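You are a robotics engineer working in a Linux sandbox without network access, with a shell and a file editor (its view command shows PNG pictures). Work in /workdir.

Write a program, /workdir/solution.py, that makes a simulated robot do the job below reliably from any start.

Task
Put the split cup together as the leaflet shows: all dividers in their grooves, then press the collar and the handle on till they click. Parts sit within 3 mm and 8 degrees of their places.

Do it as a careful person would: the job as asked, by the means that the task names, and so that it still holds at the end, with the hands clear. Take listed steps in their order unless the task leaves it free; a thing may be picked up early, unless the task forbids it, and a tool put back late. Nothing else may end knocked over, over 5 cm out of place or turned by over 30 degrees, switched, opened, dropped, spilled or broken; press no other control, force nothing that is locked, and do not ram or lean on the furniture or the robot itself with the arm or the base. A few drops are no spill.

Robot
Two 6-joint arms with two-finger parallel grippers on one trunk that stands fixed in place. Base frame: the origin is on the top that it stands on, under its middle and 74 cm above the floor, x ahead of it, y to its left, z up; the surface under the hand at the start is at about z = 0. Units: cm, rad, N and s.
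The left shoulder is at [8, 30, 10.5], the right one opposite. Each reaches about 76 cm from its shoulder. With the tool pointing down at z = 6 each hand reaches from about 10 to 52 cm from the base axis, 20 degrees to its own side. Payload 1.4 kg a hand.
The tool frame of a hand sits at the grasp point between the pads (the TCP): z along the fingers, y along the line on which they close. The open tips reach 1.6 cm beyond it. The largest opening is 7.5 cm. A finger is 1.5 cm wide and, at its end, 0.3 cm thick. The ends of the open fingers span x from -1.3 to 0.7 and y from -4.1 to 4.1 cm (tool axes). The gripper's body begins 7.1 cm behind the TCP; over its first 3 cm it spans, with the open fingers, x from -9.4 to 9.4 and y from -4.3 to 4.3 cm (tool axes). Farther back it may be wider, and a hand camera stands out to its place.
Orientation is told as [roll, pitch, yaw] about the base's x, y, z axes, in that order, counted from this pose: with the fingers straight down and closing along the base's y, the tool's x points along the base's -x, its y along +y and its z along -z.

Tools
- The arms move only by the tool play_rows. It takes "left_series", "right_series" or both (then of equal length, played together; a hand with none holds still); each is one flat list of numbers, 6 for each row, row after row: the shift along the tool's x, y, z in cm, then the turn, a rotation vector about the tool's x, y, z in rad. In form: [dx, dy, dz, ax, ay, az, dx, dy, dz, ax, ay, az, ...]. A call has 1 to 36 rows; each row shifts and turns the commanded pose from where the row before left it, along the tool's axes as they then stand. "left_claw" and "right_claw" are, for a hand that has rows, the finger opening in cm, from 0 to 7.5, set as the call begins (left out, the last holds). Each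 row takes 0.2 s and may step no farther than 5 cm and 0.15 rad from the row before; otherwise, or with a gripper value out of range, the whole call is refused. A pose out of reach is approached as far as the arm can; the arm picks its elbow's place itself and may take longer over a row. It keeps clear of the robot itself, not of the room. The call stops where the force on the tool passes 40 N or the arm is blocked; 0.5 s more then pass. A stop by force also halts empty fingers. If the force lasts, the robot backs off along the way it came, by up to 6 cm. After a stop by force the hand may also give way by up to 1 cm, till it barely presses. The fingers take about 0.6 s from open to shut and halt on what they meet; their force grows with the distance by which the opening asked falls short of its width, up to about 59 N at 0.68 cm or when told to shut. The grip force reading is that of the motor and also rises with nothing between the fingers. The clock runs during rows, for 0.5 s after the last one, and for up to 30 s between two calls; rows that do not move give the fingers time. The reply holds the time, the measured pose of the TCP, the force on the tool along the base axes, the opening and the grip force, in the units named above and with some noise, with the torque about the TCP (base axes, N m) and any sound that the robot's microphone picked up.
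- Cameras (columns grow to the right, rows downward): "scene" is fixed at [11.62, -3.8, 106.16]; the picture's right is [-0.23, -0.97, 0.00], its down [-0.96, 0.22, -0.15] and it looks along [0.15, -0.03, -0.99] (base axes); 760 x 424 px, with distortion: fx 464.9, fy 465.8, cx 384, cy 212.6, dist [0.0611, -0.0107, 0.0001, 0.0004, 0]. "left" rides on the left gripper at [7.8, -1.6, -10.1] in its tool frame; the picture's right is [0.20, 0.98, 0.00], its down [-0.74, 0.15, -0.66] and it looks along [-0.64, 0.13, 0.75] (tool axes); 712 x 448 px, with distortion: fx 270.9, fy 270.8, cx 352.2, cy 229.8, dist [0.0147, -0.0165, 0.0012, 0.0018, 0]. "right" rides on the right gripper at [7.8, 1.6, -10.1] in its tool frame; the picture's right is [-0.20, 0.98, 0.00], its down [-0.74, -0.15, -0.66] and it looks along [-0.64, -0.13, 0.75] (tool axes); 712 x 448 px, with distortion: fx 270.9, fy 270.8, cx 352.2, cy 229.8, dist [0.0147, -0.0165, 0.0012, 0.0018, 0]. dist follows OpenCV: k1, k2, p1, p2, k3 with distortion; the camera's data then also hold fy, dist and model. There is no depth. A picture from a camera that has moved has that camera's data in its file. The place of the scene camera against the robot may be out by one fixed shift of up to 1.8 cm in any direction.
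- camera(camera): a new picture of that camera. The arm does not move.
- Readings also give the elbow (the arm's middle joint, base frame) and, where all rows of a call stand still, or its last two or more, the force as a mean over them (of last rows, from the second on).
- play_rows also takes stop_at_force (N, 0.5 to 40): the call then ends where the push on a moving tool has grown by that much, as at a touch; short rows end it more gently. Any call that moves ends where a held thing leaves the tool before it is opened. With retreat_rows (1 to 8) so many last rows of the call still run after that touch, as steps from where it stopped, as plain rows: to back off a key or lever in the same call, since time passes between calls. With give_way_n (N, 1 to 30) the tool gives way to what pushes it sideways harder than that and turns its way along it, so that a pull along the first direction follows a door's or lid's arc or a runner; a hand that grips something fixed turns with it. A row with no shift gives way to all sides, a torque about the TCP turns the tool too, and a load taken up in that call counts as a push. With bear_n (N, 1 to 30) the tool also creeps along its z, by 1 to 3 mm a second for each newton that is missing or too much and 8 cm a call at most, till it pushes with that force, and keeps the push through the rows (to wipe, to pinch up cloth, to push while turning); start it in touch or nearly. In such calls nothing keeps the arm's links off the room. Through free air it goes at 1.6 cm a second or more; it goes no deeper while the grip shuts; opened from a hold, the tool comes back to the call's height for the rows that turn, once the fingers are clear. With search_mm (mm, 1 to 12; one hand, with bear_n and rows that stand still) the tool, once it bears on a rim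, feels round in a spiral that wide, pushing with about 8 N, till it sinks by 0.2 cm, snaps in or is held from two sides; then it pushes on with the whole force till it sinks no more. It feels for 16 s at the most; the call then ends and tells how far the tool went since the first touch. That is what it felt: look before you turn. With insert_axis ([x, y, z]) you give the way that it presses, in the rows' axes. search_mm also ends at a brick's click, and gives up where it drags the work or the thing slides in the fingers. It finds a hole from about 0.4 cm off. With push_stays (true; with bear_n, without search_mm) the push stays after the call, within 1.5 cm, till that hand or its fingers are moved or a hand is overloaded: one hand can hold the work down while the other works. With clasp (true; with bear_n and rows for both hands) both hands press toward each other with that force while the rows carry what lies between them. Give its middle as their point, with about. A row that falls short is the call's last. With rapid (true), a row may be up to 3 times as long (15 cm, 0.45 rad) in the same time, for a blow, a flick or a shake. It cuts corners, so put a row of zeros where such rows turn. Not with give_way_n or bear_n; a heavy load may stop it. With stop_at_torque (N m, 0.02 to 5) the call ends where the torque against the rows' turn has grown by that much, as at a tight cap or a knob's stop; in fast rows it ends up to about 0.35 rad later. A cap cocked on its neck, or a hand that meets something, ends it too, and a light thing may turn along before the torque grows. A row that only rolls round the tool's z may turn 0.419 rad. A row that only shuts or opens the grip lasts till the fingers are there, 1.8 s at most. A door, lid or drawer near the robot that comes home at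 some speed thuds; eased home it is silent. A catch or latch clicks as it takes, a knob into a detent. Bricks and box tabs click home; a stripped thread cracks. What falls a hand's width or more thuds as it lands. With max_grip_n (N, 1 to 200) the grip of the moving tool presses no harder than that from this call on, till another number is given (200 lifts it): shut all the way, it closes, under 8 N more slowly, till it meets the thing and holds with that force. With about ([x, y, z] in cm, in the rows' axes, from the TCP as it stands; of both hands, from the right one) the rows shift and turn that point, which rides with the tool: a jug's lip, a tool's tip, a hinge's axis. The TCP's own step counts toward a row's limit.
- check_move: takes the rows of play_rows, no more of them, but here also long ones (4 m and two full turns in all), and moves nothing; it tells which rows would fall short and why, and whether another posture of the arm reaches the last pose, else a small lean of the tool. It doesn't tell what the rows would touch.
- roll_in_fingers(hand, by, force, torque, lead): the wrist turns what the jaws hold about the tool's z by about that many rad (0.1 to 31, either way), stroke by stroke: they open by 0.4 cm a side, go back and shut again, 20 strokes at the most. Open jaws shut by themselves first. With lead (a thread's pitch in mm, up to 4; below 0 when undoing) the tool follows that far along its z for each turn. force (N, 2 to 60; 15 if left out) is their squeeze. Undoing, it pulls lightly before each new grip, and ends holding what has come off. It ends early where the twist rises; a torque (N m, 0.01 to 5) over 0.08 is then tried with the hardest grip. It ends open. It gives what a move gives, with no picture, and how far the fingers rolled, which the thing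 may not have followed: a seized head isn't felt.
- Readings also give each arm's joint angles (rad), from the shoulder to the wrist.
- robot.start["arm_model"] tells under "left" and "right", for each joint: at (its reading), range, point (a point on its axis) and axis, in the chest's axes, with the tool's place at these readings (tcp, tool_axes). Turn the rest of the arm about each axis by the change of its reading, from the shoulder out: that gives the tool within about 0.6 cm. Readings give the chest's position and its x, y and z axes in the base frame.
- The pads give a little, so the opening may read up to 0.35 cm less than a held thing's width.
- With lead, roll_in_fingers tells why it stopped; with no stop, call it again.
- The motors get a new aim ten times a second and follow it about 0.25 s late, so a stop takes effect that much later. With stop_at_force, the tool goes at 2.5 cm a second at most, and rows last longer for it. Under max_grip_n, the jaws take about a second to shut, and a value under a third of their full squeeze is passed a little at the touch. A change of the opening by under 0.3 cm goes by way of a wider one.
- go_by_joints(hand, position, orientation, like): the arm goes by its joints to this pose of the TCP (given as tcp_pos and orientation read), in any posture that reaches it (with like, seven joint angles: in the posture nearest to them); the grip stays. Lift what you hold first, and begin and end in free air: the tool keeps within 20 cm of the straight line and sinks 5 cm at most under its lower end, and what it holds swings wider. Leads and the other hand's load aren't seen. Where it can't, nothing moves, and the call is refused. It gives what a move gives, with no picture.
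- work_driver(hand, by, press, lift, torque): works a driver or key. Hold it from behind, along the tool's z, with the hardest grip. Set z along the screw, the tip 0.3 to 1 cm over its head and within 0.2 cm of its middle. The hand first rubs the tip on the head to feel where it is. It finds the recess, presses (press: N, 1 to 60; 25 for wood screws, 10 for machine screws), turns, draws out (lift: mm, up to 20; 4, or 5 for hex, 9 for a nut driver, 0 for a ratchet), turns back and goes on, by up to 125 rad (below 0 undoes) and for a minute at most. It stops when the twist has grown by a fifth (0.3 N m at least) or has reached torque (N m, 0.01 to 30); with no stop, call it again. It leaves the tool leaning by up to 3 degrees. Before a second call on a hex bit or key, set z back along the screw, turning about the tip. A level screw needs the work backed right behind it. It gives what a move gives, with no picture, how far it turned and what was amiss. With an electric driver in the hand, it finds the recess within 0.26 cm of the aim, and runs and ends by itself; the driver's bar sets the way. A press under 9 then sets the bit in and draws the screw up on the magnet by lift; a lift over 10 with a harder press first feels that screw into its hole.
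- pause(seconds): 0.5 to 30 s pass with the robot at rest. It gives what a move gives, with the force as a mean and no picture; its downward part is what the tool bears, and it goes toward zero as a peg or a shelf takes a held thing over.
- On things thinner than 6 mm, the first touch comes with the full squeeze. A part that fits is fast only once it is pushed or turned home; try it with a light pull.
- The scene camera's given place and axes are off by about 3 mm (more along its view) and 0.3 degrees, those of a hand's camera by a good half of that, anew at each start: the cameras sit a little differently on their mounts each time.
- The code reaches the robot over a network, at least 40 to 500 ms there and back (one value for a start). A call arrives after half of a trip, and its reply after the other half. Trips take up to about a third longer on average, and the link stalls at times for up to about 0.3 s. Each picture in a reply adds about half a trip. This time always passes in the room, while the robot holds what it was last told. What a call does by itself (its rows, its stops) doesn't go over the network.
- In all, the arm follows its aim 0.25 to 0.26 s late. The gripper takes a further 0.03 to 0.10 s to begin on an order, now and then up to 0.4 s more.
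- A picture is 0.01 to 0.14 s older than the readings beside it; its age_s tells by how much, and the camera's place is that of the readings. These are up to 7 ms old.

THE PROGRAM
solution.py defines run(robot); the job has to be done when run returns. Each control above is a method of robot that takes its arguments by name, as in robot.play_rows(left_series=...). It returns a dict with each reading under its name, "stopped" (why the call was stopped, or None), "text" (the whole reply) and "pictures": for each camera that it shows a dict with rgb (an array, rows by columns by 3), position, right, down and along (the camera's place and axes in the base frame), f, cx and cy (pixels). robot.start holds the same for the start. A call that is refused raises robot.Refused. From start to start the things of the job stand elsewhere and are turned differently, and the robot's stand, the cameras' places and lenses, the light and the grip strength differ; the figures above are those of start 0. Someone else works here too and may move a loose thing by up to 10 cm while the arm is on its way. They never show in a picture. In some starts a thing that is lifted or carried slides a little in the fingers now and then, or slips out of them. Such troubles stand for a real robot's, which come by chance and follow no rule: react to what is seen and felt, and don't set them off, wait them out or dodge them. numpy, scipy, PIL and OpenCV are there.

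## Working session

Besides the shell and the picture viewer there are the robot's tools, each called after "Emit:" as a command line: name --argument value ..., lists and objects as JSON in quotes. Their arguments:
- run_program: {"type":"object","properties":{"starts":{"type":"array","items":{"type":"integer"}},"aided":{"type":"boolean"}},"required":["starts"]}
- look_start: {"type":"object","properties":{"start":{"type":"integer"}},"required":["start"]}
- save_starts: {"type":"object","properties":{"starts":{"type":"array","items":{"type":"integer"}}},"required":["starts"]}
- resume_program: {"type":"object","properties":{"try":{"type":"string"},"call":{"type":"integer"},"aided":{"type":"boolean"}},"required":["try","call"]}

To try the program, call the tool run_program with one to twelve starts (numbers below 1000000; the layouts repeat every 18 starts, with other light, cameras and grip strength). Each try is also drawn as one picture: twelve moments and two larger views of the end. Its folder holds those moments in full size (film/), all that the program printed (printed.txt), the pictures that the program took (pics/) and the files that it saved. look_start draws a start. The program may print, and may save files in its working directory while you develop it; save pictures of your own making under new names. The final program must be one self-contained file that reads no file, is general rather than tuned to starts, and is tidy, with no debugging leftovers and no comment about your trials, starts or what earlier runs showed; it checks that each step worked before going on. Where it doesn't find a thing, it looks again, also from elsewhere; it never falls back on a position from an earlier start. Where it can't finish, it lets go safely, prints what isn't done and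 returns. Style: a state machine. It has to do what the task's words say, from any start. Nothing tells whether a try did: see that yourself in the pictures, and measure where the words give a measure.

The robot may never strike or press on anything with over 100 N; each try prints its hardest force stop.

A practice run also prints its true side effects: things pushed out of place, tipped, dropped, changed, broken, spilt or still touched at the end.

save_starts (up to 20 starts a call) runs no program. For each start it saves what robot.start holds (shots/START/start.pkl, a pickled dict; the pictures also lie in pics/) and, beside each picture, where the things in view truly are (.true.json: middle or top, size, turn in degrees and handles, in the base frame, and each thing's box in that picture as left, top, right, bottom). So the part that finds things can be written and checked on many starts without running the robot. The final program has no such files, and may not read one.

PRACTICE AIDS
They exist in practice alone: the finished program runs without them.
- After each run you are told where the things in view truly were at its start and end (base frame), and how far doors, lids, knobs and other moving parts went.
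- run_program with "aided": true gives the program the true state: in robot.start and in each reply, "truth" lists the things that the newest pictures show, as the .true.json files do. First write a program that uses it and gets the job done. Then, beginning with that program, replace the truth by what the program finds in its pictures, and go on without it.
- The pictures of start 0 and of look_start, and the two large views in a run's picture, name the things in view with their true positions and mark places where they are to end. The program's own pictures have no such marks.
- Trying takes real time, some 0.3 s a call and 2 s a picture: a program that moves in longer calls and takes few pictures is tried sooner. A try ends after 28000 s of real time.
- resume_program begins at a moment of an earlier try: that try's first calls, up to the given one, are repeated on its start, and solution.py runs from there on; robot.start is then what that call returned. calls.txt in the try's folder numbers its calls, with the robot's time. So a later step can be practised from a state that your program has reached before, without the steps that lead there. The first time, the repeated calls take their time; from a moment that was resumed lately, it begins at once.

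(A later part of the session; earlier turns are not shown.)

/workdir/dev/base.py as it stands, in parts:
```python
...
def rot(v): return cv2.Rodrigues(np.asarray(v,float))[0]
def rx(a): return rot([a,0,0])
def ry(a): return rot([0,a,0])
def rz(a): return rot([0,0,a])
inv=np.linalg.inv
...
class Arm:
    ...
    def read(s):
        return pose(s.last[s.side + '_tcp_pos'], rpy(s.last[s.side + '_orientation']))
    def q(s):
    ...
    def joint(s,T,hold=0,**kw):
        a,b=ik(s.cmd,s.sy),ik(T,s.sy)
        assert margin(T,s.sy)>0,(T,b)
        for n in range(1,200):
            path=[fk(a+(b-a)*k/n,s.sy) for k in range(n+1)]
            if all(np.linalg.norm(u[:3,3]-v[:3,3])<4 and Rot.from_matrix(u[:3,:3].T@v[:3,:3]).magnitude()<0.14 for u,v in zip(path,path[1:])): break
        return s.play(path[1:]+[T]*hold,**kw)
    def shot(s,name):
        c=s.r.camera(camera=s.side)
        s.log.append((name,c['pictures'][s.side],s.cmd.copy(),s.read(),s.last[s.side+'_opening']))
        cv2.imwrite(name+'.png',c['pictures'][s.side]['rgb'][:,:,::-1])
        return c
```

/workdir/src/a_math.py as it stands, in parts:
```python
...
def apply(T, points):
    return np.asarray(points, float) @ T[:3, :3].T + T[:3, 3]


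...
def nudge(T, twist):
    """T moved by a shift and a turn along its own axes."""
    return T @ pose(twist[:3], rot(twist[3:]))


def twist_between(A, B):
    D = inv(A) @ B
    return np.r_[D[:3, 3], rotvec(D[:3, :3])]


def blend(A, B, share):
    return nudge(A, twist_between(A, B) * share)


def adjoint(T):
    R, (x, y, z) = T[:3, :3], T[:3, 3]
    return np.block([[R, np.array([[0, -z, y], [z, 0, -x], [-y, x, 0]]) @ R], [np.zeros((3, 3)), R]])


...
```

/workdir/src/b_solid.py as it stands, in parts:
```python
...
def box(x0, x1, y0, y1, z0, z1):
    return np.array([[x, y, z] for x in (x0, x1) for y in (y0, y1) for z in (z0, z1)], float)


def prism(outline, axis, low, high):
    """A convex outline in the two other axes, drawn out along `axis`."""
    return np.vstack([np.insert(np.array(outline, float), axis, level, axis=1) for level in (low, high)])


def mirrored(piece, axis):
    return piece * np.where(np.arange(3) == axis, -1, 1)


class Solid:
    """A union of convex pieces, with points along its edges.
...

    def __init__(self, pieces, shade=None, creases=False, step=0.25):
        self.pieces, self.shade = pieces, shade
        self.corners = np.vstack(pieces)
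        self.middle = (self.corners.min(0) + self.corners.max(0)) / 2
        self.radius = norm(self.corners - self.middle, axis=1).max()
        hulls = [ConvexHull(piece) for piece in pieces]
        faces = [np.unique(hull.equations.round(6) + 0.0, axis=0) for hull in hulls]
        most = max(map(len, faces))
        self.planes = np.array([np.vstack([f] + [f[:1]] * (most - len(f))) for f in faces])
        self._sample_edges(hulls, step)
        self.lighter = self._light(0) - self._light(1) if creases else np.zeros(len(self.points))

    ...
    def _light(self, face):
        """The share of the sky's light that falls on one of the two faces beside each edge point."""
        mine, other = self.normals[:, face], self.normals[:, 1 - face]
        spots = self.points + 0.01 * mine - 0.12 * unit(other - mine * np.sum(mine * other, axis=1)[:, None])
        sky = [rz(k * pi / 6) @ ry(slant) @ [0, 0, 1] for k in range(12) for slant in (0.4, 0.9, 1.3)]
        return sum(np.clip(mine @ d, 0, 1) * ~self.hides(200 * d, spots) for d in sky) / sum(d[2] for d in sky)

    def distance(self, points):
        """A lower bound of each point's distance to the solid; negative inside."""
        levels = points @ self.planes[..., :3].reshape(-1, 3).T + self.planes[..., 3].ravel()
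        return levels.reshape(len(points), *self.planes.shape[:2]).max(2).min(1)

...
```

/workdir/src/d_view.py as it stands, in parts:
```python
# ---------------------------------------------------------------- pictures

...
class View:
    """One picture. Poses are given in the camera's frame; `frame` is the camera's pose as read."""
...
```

View /tmp/a.png

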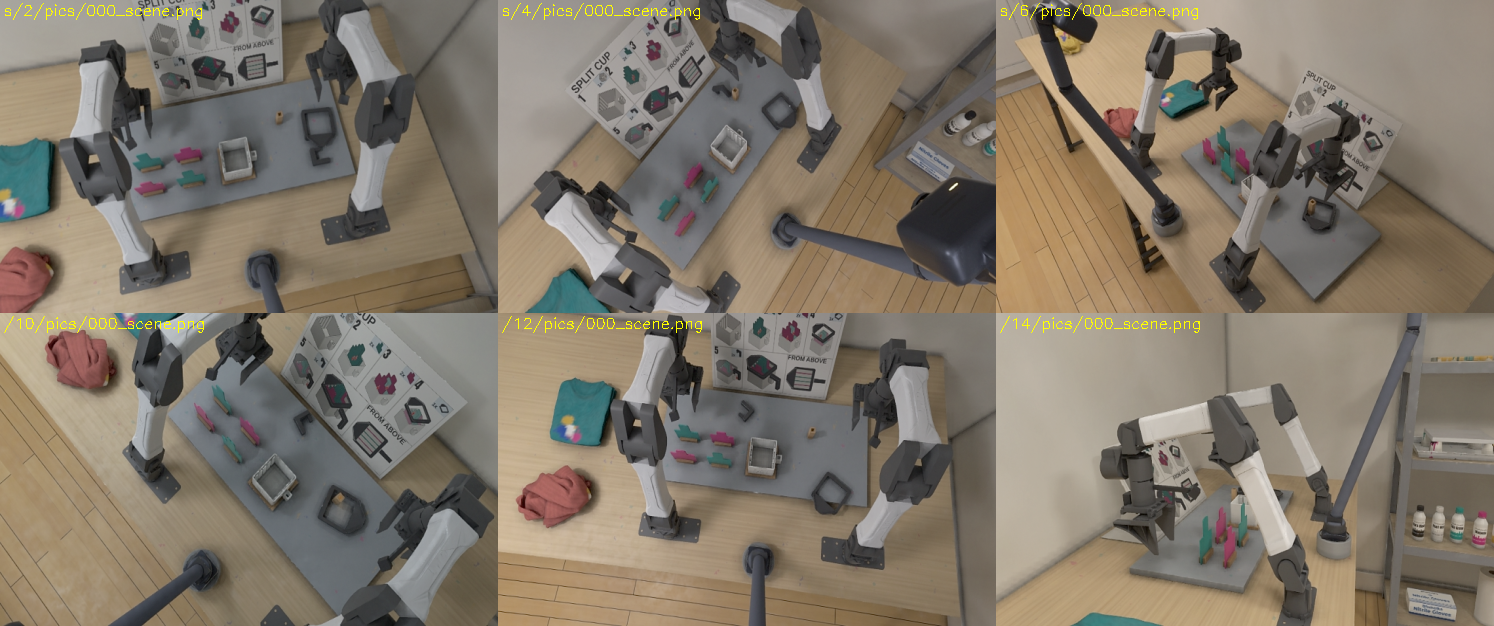

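```bash
cd /workdir/src; python3 - <<'E'
s=open('b_solid.py').read()
s=s.replace('''    def __init__(self, pieces, shade=None, creases=False, step=0.25):
        self.pieces, self.shade = pieces, shade
''','''    def __init__(self, pieces, shade=None, creases=False, step=0.25):
        self.shade = shade
''')
s=s.replace('''        self.lighter = self._light(0)''','''        self.probes = np.vstack([self.corners, self.points])
        self.probes = self.probes[np.unique((self.probes / 0.5).round(), axis=0, return_index=True)[1]]
        self.probes = np.unique(np.vstack([self.probes, self.corners]), axis=0)
        self.lighter = self._light(0)''')
s=s.rstrip()+'''


def gap(bodies, others, enough=3.0):
    """The least distance between two lists of (solid, pose), or `enough` if it is more."""
    least = enough
    for a, A in bodies:
        for b, B in others:
            if norm(apply(A, a.middle) - apply(B, b.middle)) - a.radius - b.radius < least:
                for probe, solid, T in ((a, b, inv(B) @ A), (b, a, inv(A) @ B)):
                    points = apply(T, probe.probes)
                    points = points[np.all((points > solid.low - least) & (points < solid.high + least), axis=1)]
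                    if len(points):
                        least = min(least, solid.distance(points).min())
                        if least < 0:
                            return least
    return least


'''
s=s.replace('''        self.middle = (self.corners.min(0) + self.corners.max(0)) / 2
''','''        self.low, self.high = self.corners.min(0), self.corners.max(0)
        self.middle = (self.low + self.high) / 2
''')
open('b_solid.py','w').write(s)
E
cat > c_kit.py <<'E'
# ---------------------------------------------------------------- the kit
# The cup's frame: origin under its middle, x toward the lug. The board's frame is that of the nest.

HERE = np.eye(4)
BOARD_TOP = 1.8
GROOVE_PITCH = 1.675


def walls(a, b, thickness, corner, height):
    cut, x, y = 0.293 * corner, a - thickness, b - thickness
    end = prism([(x, -y), (a - cut, cut - b), (a, corner - b), (a, b - corner), (a - cut, b - cut), (x, y)], 2, 0, height)
    side = prism([(-x, y), (cut - a, b - cut), (corner - a, b), (a - corner, b), (a - cut, b - cut), (x, y)], 2, 0, height)
    return [end, mirrored(end, 0), side, mirrored(side, 1)]


def cup_pieces():
    pieces = walls(4.3, 4.5, 0.31, 0.45, 7.0) + [box(-3.99, 3.99, -4.19, 4.19, 0, 0.3)]
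    for k in range(-2, 3):
        a, b = (k - 0.5) * GROOVE_PITCH + 0.183, (k + 0.5) * GROOVE_PITCH - 0.183
        rib = prism([(a, 0.3), (b, 0.3), (b, 6.45), (b - 0.05, 6.55), (a + 0.05, 6.55), (a, 6.45)], 0, 3.6, 3.99)
        pieces += [rib, mirrored(rib, 0)]
    cheek = box(5.0, 6.0, 0.5, 0.89, 2.18, 5.0)
    return pieces + [box(4.3, 5.0, -0.89, 0.89, 2.18, 5.0), box(6.0, 6.39, -0.89, 0.89, 2.18, 5.0), cheek, mirrored(cheek, 1)]


def divider_pieces(height):
    """Origin in the middle of the lower edge, x along it."""
    body = [(3.62, 0), (3.92, 0.3), (3.92, 6.3), (3.82, 6.4)]
    tab = [(1.56, 6.4), (1.56, height - 0.25), (1.31, height)]
    return [prism(half + [(-x, z) for x, z in half], 1, -0.14, 0.14) for half in (body, tab)]


def collar_pieces():
    """Origin in the middle of the skirt's lower rim, the spout toward -x."""
    sided = [box(-4.33, 4.33, 3.96, 4.55, 1.05, 1.55),
             prism([(-7.3, 1.36), (-4.36, 4.41), (-4.18, 4.23), (-7.12, 1.18)], 2, 1.55, 1.8),
             prism([(-4.36, 4.41), (-3.44, 4.75), (-3.44, 4.5), (-4.18, 4.23)], 2, 1.55, 1.8)]
    spout = prism([(-4.53, 4.3), (-7.3, 1.36), (-7.3, -1.36), (-4.53, -4.3)], 2, 1.25, 1.55)
    ends = [box(3.47, 4.33, -3.96, 3.96, 1.05, 1.55), box(-4.33, -3.44, -3.96, 3.96, 1.05, 1.55), spout]
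    return walls(4.63, 4.85, 0.3, 0.63, 1.55) + ends + sided + [mirrored(piece, 1) for piece in sided]


def handle_pieces():
    """Origin at the root of the peg, which points along -z; x toward the bar."""
    half = [(3.15, 0.68), (3.27, 0.8), (4.31, 0.8), (4.43, 0.68)]
    bar = prism(half + [(x, -y) for x, y in half], 2, -4.3, 0)
    peg = np.vstack([box(-0.46, 0.46, -0.46, 0.46, -2.1, 0), box(-0.36, 0.36, -0.36, 0.36, -2.3, -2.1)[::2]])
    return [box(-0.53, 4.43, -0.8, 0.8, 0, 1.17), bar, peg]


@dataclass
class Grip:
    """The tool's pose in a part's frame, the width it grips and the opening it comes with."""
    tool: np.ndarray
    width: float
    opening: float
    cost: float


def pinches(point, closing, approach, depth, width, opening, tilts=(0, 15, 30, -15), best=0, cost=0.0):
    """Grips about one point, with the camera on either side. The fingertips pass the point by `depth`.

    A positive tilt (degrees) lowers the camera's side of the hand.
    """
    grips = []
    for y in (np.array(closing), -np.array(closing)):
        for tilt in tilts:
            t = radians(tilt)
            R = np.c_[np.cross(y, approach), y, approach] @ ry(-t)
            tip = np.array(point) + R[:, 2] * (depth - 0.65 * abs(np.sin(t))) / np.cos(t)
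            grips.append(Grip(pose(tip - R @ [0.25, 0, 1.6], R), width, opening, cost + abs(tilt - best) / 60))
    return grips


@dataclass
class Kind:
    """A sort of part. `seating` grips can put it in; `rests` are the ways it can lie on the board."""
    solid: Solid
    seating: list = field(default_factory=list)
    carrying: list = field(default_factory=list)
    rests: list = field(default_factory=list)
    twin: np.ndarray = None
    entry: float = 0.0


X, Y, Z = np.eye(3)


def divider_kind(height, shade):
    seating = pinches((0, 0, height - 1.0), Y, -Z, 0.9, 0.28, 2.6, (20, 25, 30, 35, 40, 45), best=30)
    carrying = [grip for side in (Y, -Y) for x in (2.8, -2.8) for grip in pinches((x, 0, 3.2), Z, side, 0.1, 6.4, 7.5)]
    carrying += [grip for side in (Y, -Y) for grip in pinches((0, 0, 7.4), X, side, 0.1, 3.12, 5.0, cost=0.3)]
    carrying += [grip for side in (X, -X) for grip in pinches(3.1 * side + 3.2 * Z, Y, -side, 0.7, 0.28, 2.6)]
    carrying += pinches((0, 0, 0.8), Y, Z, 0.7, 0.28, 2.6)
    return Kind(Solid(divider_pieces(height), shade), seating, carrying, [pose((0, 0, 0.14), rx(pi / 2))],
                twin=pose(R=rz(pi)), entry=6.7)


def collar_kind():
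    tilts = (0, 10, 20, 30, -10)
    seating = [grip for y in (4.4, -4.4) for x in (0, 1.5, -1.5)
               for grip in pinches((x, y, 1.0), Y, -Z, 0.7, 0.89, 2.4, tilts, best=15, cost=abs(x) / 6)]
    carrying = pinches((4.05, 0, 1.0), X, -Z, 0.7, 1.16, 2.8, tilts)
    carrying += [grip for y in (4.7, -4.7) for grip in pinches((0, y, 0.4), Y, Z, 0.55, 0.3, 2.4)]
    return Kind(Solid(collar_pieces(), "dark", True), seating, carrying, [HERE, pose((0, 0, 1.75), rx(pi))], entry=1.05)


def handle_kind():
    seating = pinches((2.2, 0, 0.5), Y, -Z, 0.8, 1.6, 3.4, (0, 10, 20, 30, 40), best=20)
    carrying = []
    for side in (Y, -Y):
        carrying += pinches((3.79, 0, -3.3), X, side, 0.55, 1.28, 3.0, (0, 10, 20, 30, -10, -20))
        carrying += pinches((1.95, 0, 0.3), X, side, 0.55, 4.96, 7.0, cost=0.2)
        carrying += pinches((0, 0, -0.57), Z, side, 0.55, 3.47, 5.4, cost=0.4)
    arch = pose((0, 0, 2.2), ry(-0.56))
    return Kind(Solid(handle_pieces(), "dark", True, 0.2), seating, carrying,
                [pose((0, 0, 0.8), rx(pi / 2)), pose((0, 0, 0.8), rx(-pi / 2)), arch,
                 pose((0, 0, 1.17), rx(pi)), pose((0, 0, 4.43), ry(pi / 2))], entry=2.3)


CUP = Kind(Solid(cup_pieces(), "light", True), rests=[HERE])
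TALL, SHORT = divider_kind(10.8, "teal"), divider_kind(9.0, "pink")
COLLAR, HANDLE = collar_kind(), handle_kind()

# In the leaflet's order: name, kind, seat in the cup, and the holder on the board that it may stand in.
STEPS = [
    ("first tall divider", TALL, pose((0, 0.5 * GROOVE_PITCH, 0.3)), pose((-14, -3, 0))),
    ("second tall divider", TALL, pose((0, -0.5 * GROOVE_PITCH, 0.3)), pose((-26, 4, 0))),
    ("first short divider", SHORT, pose((0, 1.5 * GROOVE_PITCH, 0.3)), pose((-14, 4, 0))),
    ("second short divider", SHORT, pose((0, -1.5 * GROOVE_PITCH, 0.3)), pose((-26, -3, 0))),
    ("collar", COLLAR, pose((0, 0, 5.95)), None),
    ("handle", HANDLE, pose((5.5, 0, 5.0)), None),
]

NEST = Solid(walls(5.2, 5.4, 0.8, 0.1, 0.8), step=0.6)
HOLDER = Solid([box(-2.9, 2.9, 0.2, 1.0, 0, 1.5), box(-2.9, 2.9, -1.0, -0.2, 0, 1.5)], step=0.6)
FITTINGS = [(NEST, HERE), (Solid([box(-1.1, 1.1, -1.1, 1.1, 0, 5.0)], step=0.6), pose((16, 11.5, 0)))]
FITTINGS += [(HOLDER, holder) for *_, holder in STEPS if holder is not None]
GROUND = Solid([box(-70, 70, -40, 40, -5, 0)], step=200)
LEAFLET = Solid([prism([(23.5, -2), (36.5, 25), (45, 25), (45, -2)], 0, -22, 22)], step=3)
POLE = Solid([box(-3, 8.5, -5.5, 5.5, 0, 11), box(-8, 6, -4, 4, 11, 60)], step=3)


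E
cat > e_arm.py <<'E'
# ---------------------------------------------------------------- the arms' geometry

DOWN = np.diag([-1.0, 1.0, -1.0])
JOINT_LOW = np.array([-2.2, -1.536, -1.536, -3.107, -1.536, -2.059])
JOINT_HIGH = np.array([2.2, 2.059, 1.483, -0.035, 1.536, 2.059])
JOINT_ROOM = 0.07
JOINT_AXES = np.array([Z, Y, Y, Y, X, Z])
LINKS = np.array([(0, 0, 0), (2, 0, 0), (0, 0, 26.4), (24.5, 0, 6), (0, 0, -7.4), (0, 0, 0)])
FLANGE = pose((-4.4, 0, -16.63), DOWN)

FINGER_SECTIONS = [box(-0.4, 0.9, 0, 0.25, 1.55, 1.6), box(-3.3, 0.9, 0, 0.75, -1.35, -1.3),
                   box(-6.8, 0.9, 0, 2.3, -5.05, -5.0), box(-9.4, 0.9, 0, 2.3, -7.0, -6.95)]
FINGER_PIECES = [np.vstack(pair) for pair in zip(FINGER_SECTIONS, FINGER_SECTIONS[1:])]
FINGERS = [Solid(FINGER_PIECES, step=0.6), Solid([mirrored(piece, 1) for piece in FINGER_PIECES], step=0.6)]
PALM = Solid([box(-9.4, 1.2, -5, 5, -10, -6.2), box(-7.6, -1.2, -3.2, 3.2, -19, -10)], step=1.0)
CAMERA_BODY = Solid([box(5.8, 9.8, -2, 2, -12.5, -8.6), box(-1.2, 7, -1, 1, -13.5, -11)], step=1.0)
LIMBS = {1: Solid([box(-3.8, 3.8, -4, 4, -10, 29)], step=3),
         2: Solid([box(-3.5, 6, -4, 4, -3, 9.5), box(6, 27.5, -3.2, 3.2, 3, 9)], step=2),
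         3: Solid([box(-3.5, 3.5, -3.5, 3.5, -10.5, 3)], step=2)}


def tool_axes(heading, tilt, roll=0.0):
    """The fingers lean by `tilt` from straight down toward `heading`."""
    return rz(heading) @ ry(-tilt) @ rz(roll) @ DOWN


def link_frames(shoulder, q):
    """The frame after each joint and, last, the tool's."""
    frames = [pose(shoulder)]
    for link, axis, angle in zip(LINKS, JOINT_AXES, q):
        frames.append(frames[-1] @ pose(link, rot(axis * angle)))
    return frames[1:] + [frames[-1] @ FLANGE]


def joints_for(shoulder, T):
    """Joint angles for one tool pose or a stack of them; NaN beyond the arm's length."""
    wrist = T[..., :3, 3] - 4.4 * T[..., :3, 0] - 16.63 * T[..., :3, 2] - shoulder
    pan = np.arctan2(wrist[..., 1], wrist[..., 0])
    M = T[..., :3, :3] @ DOWN
    c, s = np.cos(pan)[..., None], np.sin(pan)[..., None]
    ahead, aside = c * M[..., 0, :] + s * M[..., 1, :], c * M[..., 1, :] - s * M[..., 0, :]
    pitch = np.arctan2(ahead[..., 2], M[..., 2, 2])
    r = np.hypot(wrist[..., 0], wrist[..., 1]) - 2 + 7.4 * np.sin(pitch)
    h = wrist[..., 2] + 7.4 * np.cos(pitch)
    upper, fore, span = 26.4, np.hypot(24.5, 6), np.hypot(r, h)
    span = np.where((span > 12) & (span < upper + fore - 0.5), span, np.nan)
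    lift = np.arctan2(r, h) - np.arccos((upper ** 2 + span ** 2 - fore ** 2) / (2 * upper * span))
    bend = pi - np.arccos((upper ** 2 + fore ** 2 - span ** 2) / (2 * upper * fore)) - np.arctan2(24.5, 6)
    return np.stack([pan, lift, bend, pitch - lift - bend, -np.arcsin(np.clip(aside[..., 2], -1, 1)),
                     np.arctan2(aside[..., 0], aside[..., 1])], axis=-1)


def joint_room(q):
    """How far the joints are from their nearest limit."""
    return np.nan_to_num(np.minimum(q - JOINT_LOW, JOINT_HIGH - q).min(-1), nan=-9.0)


def gravity_loads(frames):
    """The torque, in N m, that the arm's weight puts on each joint."""
    weights = [(1, (0, 0, 13), 13.7), (2, (12, 0, 5), 8.8), (2, (24.5, 0, 6), 4.9), (6, (-4, 0, -14), 12.8)]
    loads = np.zeros(6)
    for link, centre, weight in weights:
        for j in range(1, min(link, 4) + 1):
            lever, axis = apply(frames[link], centre) - frames[j][:3, 3], frames[j][:3, :3] @ JOINT_AXES[j]
            loads[j] += weight * (lever[0] * axis[1] - lever[1] * axis[0]) / 100
    return loads


# ---------------------------------------------------------------- estimation

class Guess:
    """A pose together with its dependence on the belief's unknowns (as twists along its own axes)."""

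    def __init__(self, T, jacobian):
        self.pose, self.jacobian = T, jacobian

    def __matmul__(self, other):
        return Guess(self.pose @ other.pose, adjoint(inv(other.pose)) @ self.jacobian + other.jacobian)

    def inverse(self):
        return Guess(inv(self.pose), -adjoint(self.pose) @ self.jacobian)


class Belief:
    """A Kalman filter over the arms' errors and the things' poses, in slots of six numbers."""

    SIZE = 108

    def __init__(self):
        self.mean, self.cov, self.used = np.zeros(self.SIZE), np.zeros((self.SIZE, self.SIZE)), 0

    def new_slot(self, deviations):
        slot = slice(self.used, self.used + 6)
        self.used += 6
        self.reset(slot, np.diag(np.square(np.broadcast_to(deviations, 6))))
        return slot

    def reset(self, slot, cov):
        self.mean[slot] = self.cov[slot] = self.cov[:, slot] = 0
        self.cov[slot, slot] = cov

    def fade(self, slot, keep, added):
        self.mean[slot] *= keep
        self.cov[slot] *= keep
        self.cov[:, slot] *= keep
        self.cov[slot, slot] += added

    def guess(self, anchor, slot):
        return Guess(nudge(anchor, self.mean[slot]), np.eye(self.SIZE)[slot])

    def spread_of(self, guess):
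        return guess.jacobian @ self.cov @ guess.jacobian.T

    def absorb(self, guess, prior_cov, fit):
        """Takes in a fit that was made with this guess and covariance as its prior."""
        gain = self.cov @ guess.jacobian.T @ inv(prior_cov)
        self.mean += gain @ twist_between(guess.pose, fit.pose)
        self.cov -= gain @ (prior_cov - fit.cov) @ gain.T
        self.cov = (self.cov + self.cov.T) / 2


class Thing:
    """Something with a pose relative to its parent: the board, the cup, a hand or (None) the base."""

    def __init__(self, belief, name, kind=None, seat=None, holder=None):
        self.belief, self.name, self.kind, self.seat, self.holder = belief, name, kind, seat, holder
        self.slot = belief.new_slot(1.0)
        self.parent = self.anchor = None

    def put(self, parent, local, cov):
        self.parent, self.anchor = parent, local
        self.belief.reset(self.slot, cov)

    def forget(self):
        self.parent = self.anchor = None

    def loosen(self, cov):
        self.belief.fade(self.slot, 1.0, cov)

    @property
    def known(self):
        return self.anchor is not None

    @property
    def local(self):
        return nudge(self.anchor, self.belief.mean[self.slot])

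    def guess(self):
        own = self.belief.guess(self.anchor, self.slot)
        return self.parent.guess() @ own if self.parent else own

    @property
    def pose(self):
        return self.parent.pose @ self.local if self.parent else self.local


# ---------------------------------------------------------------- one arm

class Arm:
    """Joint angles and poses are true ones, as far as known, unless they are called `read` or `aim`."""

    DRIFT = 0.008

    def __init__(self, robot, side, belief):
        self.robot, self.name, self.belief = robot, side, belief
        self.shoulder = np.array([6, 30 if side == "left" else -30, 10.5])
        self.offsets, self.sag = belief.new_slot(0.04), belief.new_slot([0, 0.004, 0.006, 0.015, 0.015, 0])
        self.drift = belief.new_slot(self.DRIFT)
        self.mount_slot = belief.new_slot([0.15] * 3 + [0.003] * 3)
        self.reply, self.load, self.grip = robot.start, None, None
        self.opening = self.reply[side + "_opening"]
        self.aim = self._read_pose()
        self.read = joints_for(self.shoulder, self.aim)
        self.mount = inv(self.aim) @ View(robot.camera(camera=side)["pictures"][side]).frame

    def _read_pose(self):
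        roll, pitch, yaw = self.reply[self.name + "_orientation"]
        return pose(self.reply[self.name + "_tcp_pos"], rz(yaw) @ ry(pitch) @ rx(roll) @ DOWN)

    def _note(self, T):
        """Takes a new reading; what was learnt about the place just left fades with the way gone."""
        q = joints_for(self.shoulder, T)
        if np.isfinite(q).all():
            way = np.abs(q - self.read)
            keep = np.exp(-norm(way) / 1.5)
            play = 0.0015 ** 2 * np.minimum(way / 0.02, 1)
            self.belief.fade(self.drift, keep, np.diag((1 - keep ** 2) * self.DRIFT ** 2 + play))
            self.read = q

    def _error_map(self, q):
        rows = np.zeros((6, Belief.SIZE))
        rows[:, self.offsets] = rows[:, self.drift] = np.eye(6)
        rows[:, self.sag] = np.diag(gravity_loads(link_frames(self.shoulder, q)) - [0, 6, 4, 0, 0, 0])
        return rows

    def error(self, q):
        return self._error_map(q) @ self.belief.mean

    @property
    def joints(self):
        return self.read + self.error(self.read)

    def tool_at(self, q):
        return link_frames(self.shoulder, q)[-1]

    @property
    def pose(self):
        return self.tool_at(self.joints)

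    def guess(self):
        *frames, tool = link_frames(self.shoulder, self.joints)
        columns = [adjoint(inv(tool) @ frame)[:, 3:] @ axis for frame, axis in zip(frames, JOINT_AXES)]
        return Guess(tool, np.array(columns).T @ self._error_map(self.read))

    def camera(self):
        return self.guess() @ self.belief.guess(self.mount, self.mount_slot)

    def room(self, T):
        """The joints' room to their limits at one tool pose or a stack of them."""
        return joint_room(joints_for(self.shoulder, T) - self.belief.mean[self.offsets])

    def hand(self, T, opening):
        return [(FINGERS[0], T @ pose((0, opening / 2, 0))), (FINGERS[1], T @ pose((0, -opening / 2, 0))),
                (PALM, T), (CAMERA_BODY, T @ pose((0, self.mount[1, 3], 0)))]

    def bodies(self, q=None, opening=None):
        """The hand, the wrist, the forearm and the upper arm."""
        frames = link_frames(self.shoulder, self.joints if q is None else q)
        hand = self.hand(frames[-1], self.opening if opening is None else opening)
        return hand + [(LIMBS[k], frames[k]) for k in (3, 2, 1)]

    def picture(self):
        view = View(self.robot.camera(camera=self.name)["pictures"][self.name])
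        self._note(view.frame @ inv(self.mount))
        hand = self.hand(inv(nudge(self.mount, self.belief.mean[self.mount_slot])), self.opening)
        view.blockers = [(solid, T, 0.3) for solid, T in hand[:3]]
        return view

    def _play(self, aims, claw=None, **options):
        """Plays read poses as rows. Gives False if the arm was stopped or fell short."""
        if claw is not None:
            options[self.name + "_claw"] = float(claw)
        for first in range(0, len(aims), 36):
            chunk = aims[first:first + 36]
            rows = [twist_between(a, b) for a, b in zip([self.aim] + chunk, chunk)]
            self.reply = self.robot.play_rows(**{self.name + "_series": np.ravel(rows).tolist()}, **options)
            self.aim, self.opening = chunk[-1], self.reply[self.name + "_opening"]
            self._note(self._read_pose())
            DBG_reply(self)  #DBG
            if self.reply["stopped"] or "out of reach" in self.reply["text"]:
                self.aim = self._read_pose()
                return False
        return True

    def _to_aim(self, q):
        return self.tool_at(np.clip(q - self.error(q), JOINT_LOW + 0.02, JOINT_HIGH - 0.02))

    def _rows(self, corners, step):
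        """Fills in aims between read poses, evenly in the joints."""
        aims = []
        for A, B in zip(corners, corners[1:]):
            a, b = joints_for(self.shoulder, A), joints_for(self.shoulder, B)
            count = 1
            while True:
                leg = [self.tool_at(a + (b - a) * k / count) for k in range(count + 1)]
                strides = np.array([twist_between(u, v) for u, v in zip(leg, leg[1:])])
                worst = max(norm(strides[:, :3], axis=1).max() / step, norm(strides[:, 3:], axis=1).max() / 0.13)
                if not worst > 1:
                    break
                count = int(count * worst) + 1
            aims += leg[1:] + [B]
        return aims

    def travel(self, stops, claw=None, step=3.5):
        """Goes through free air by these joint angles. The servo's present lag is carried along."""
        self.aim = self.tool_at(self.read)
        return self._play(self._rows([self.aim] + [self._to_aim(q) for q in stops], step), claw)

    def go(self, T, claw=None, step=1.5):
        """A short, straight move of the tool through free air."""
        start = self.pose
        count = int(norm(T[:3, 3] - start[:3, 3]) / step) + 1
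        stops = [joints_for(self.shoulder, blend(start, T, (k + 1) / count)) for k in range(count)]
        if not np.isfinite(stops).all():
            return False
        self.aim = self.tool_at(self.read)
        aims = [self._to_aim(q) for q in stops]
        return self._play(self._fill(aims) + aims[-1:], claw)

    def _fill(self, aims):
        filled = []
        for a, b in zip([self.aim] + aims, aims):
            twist = twist_between(a, b)
            count = int(max(norm(twist[:3]) / 3, norm(twist[3:]) / 0.1)) + 1
            filled += [blend(a, b, (k + 1) / count) for k in range(count)]
        return filled

    def steer(self, twists, claw=None, **options):
        """Moves the aim on from where it is, also in touch: each twist, in the tool's axes, counts from here."""
        return self._play(self._fill([nudge(self.aim, twist) for twist in twists]), claw, **options)

    def set_fingers(self, opening, **options):
        return self._play([self.aim] * 4, opening, **options)

    @property
    def lag(self):
        """How far the aim lies beyond the reading, in the base's axes."""
        return self.aim[:3, 3] - self.tool_at(self.read)[:3, 3]


E
```

```text
(no output)
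```

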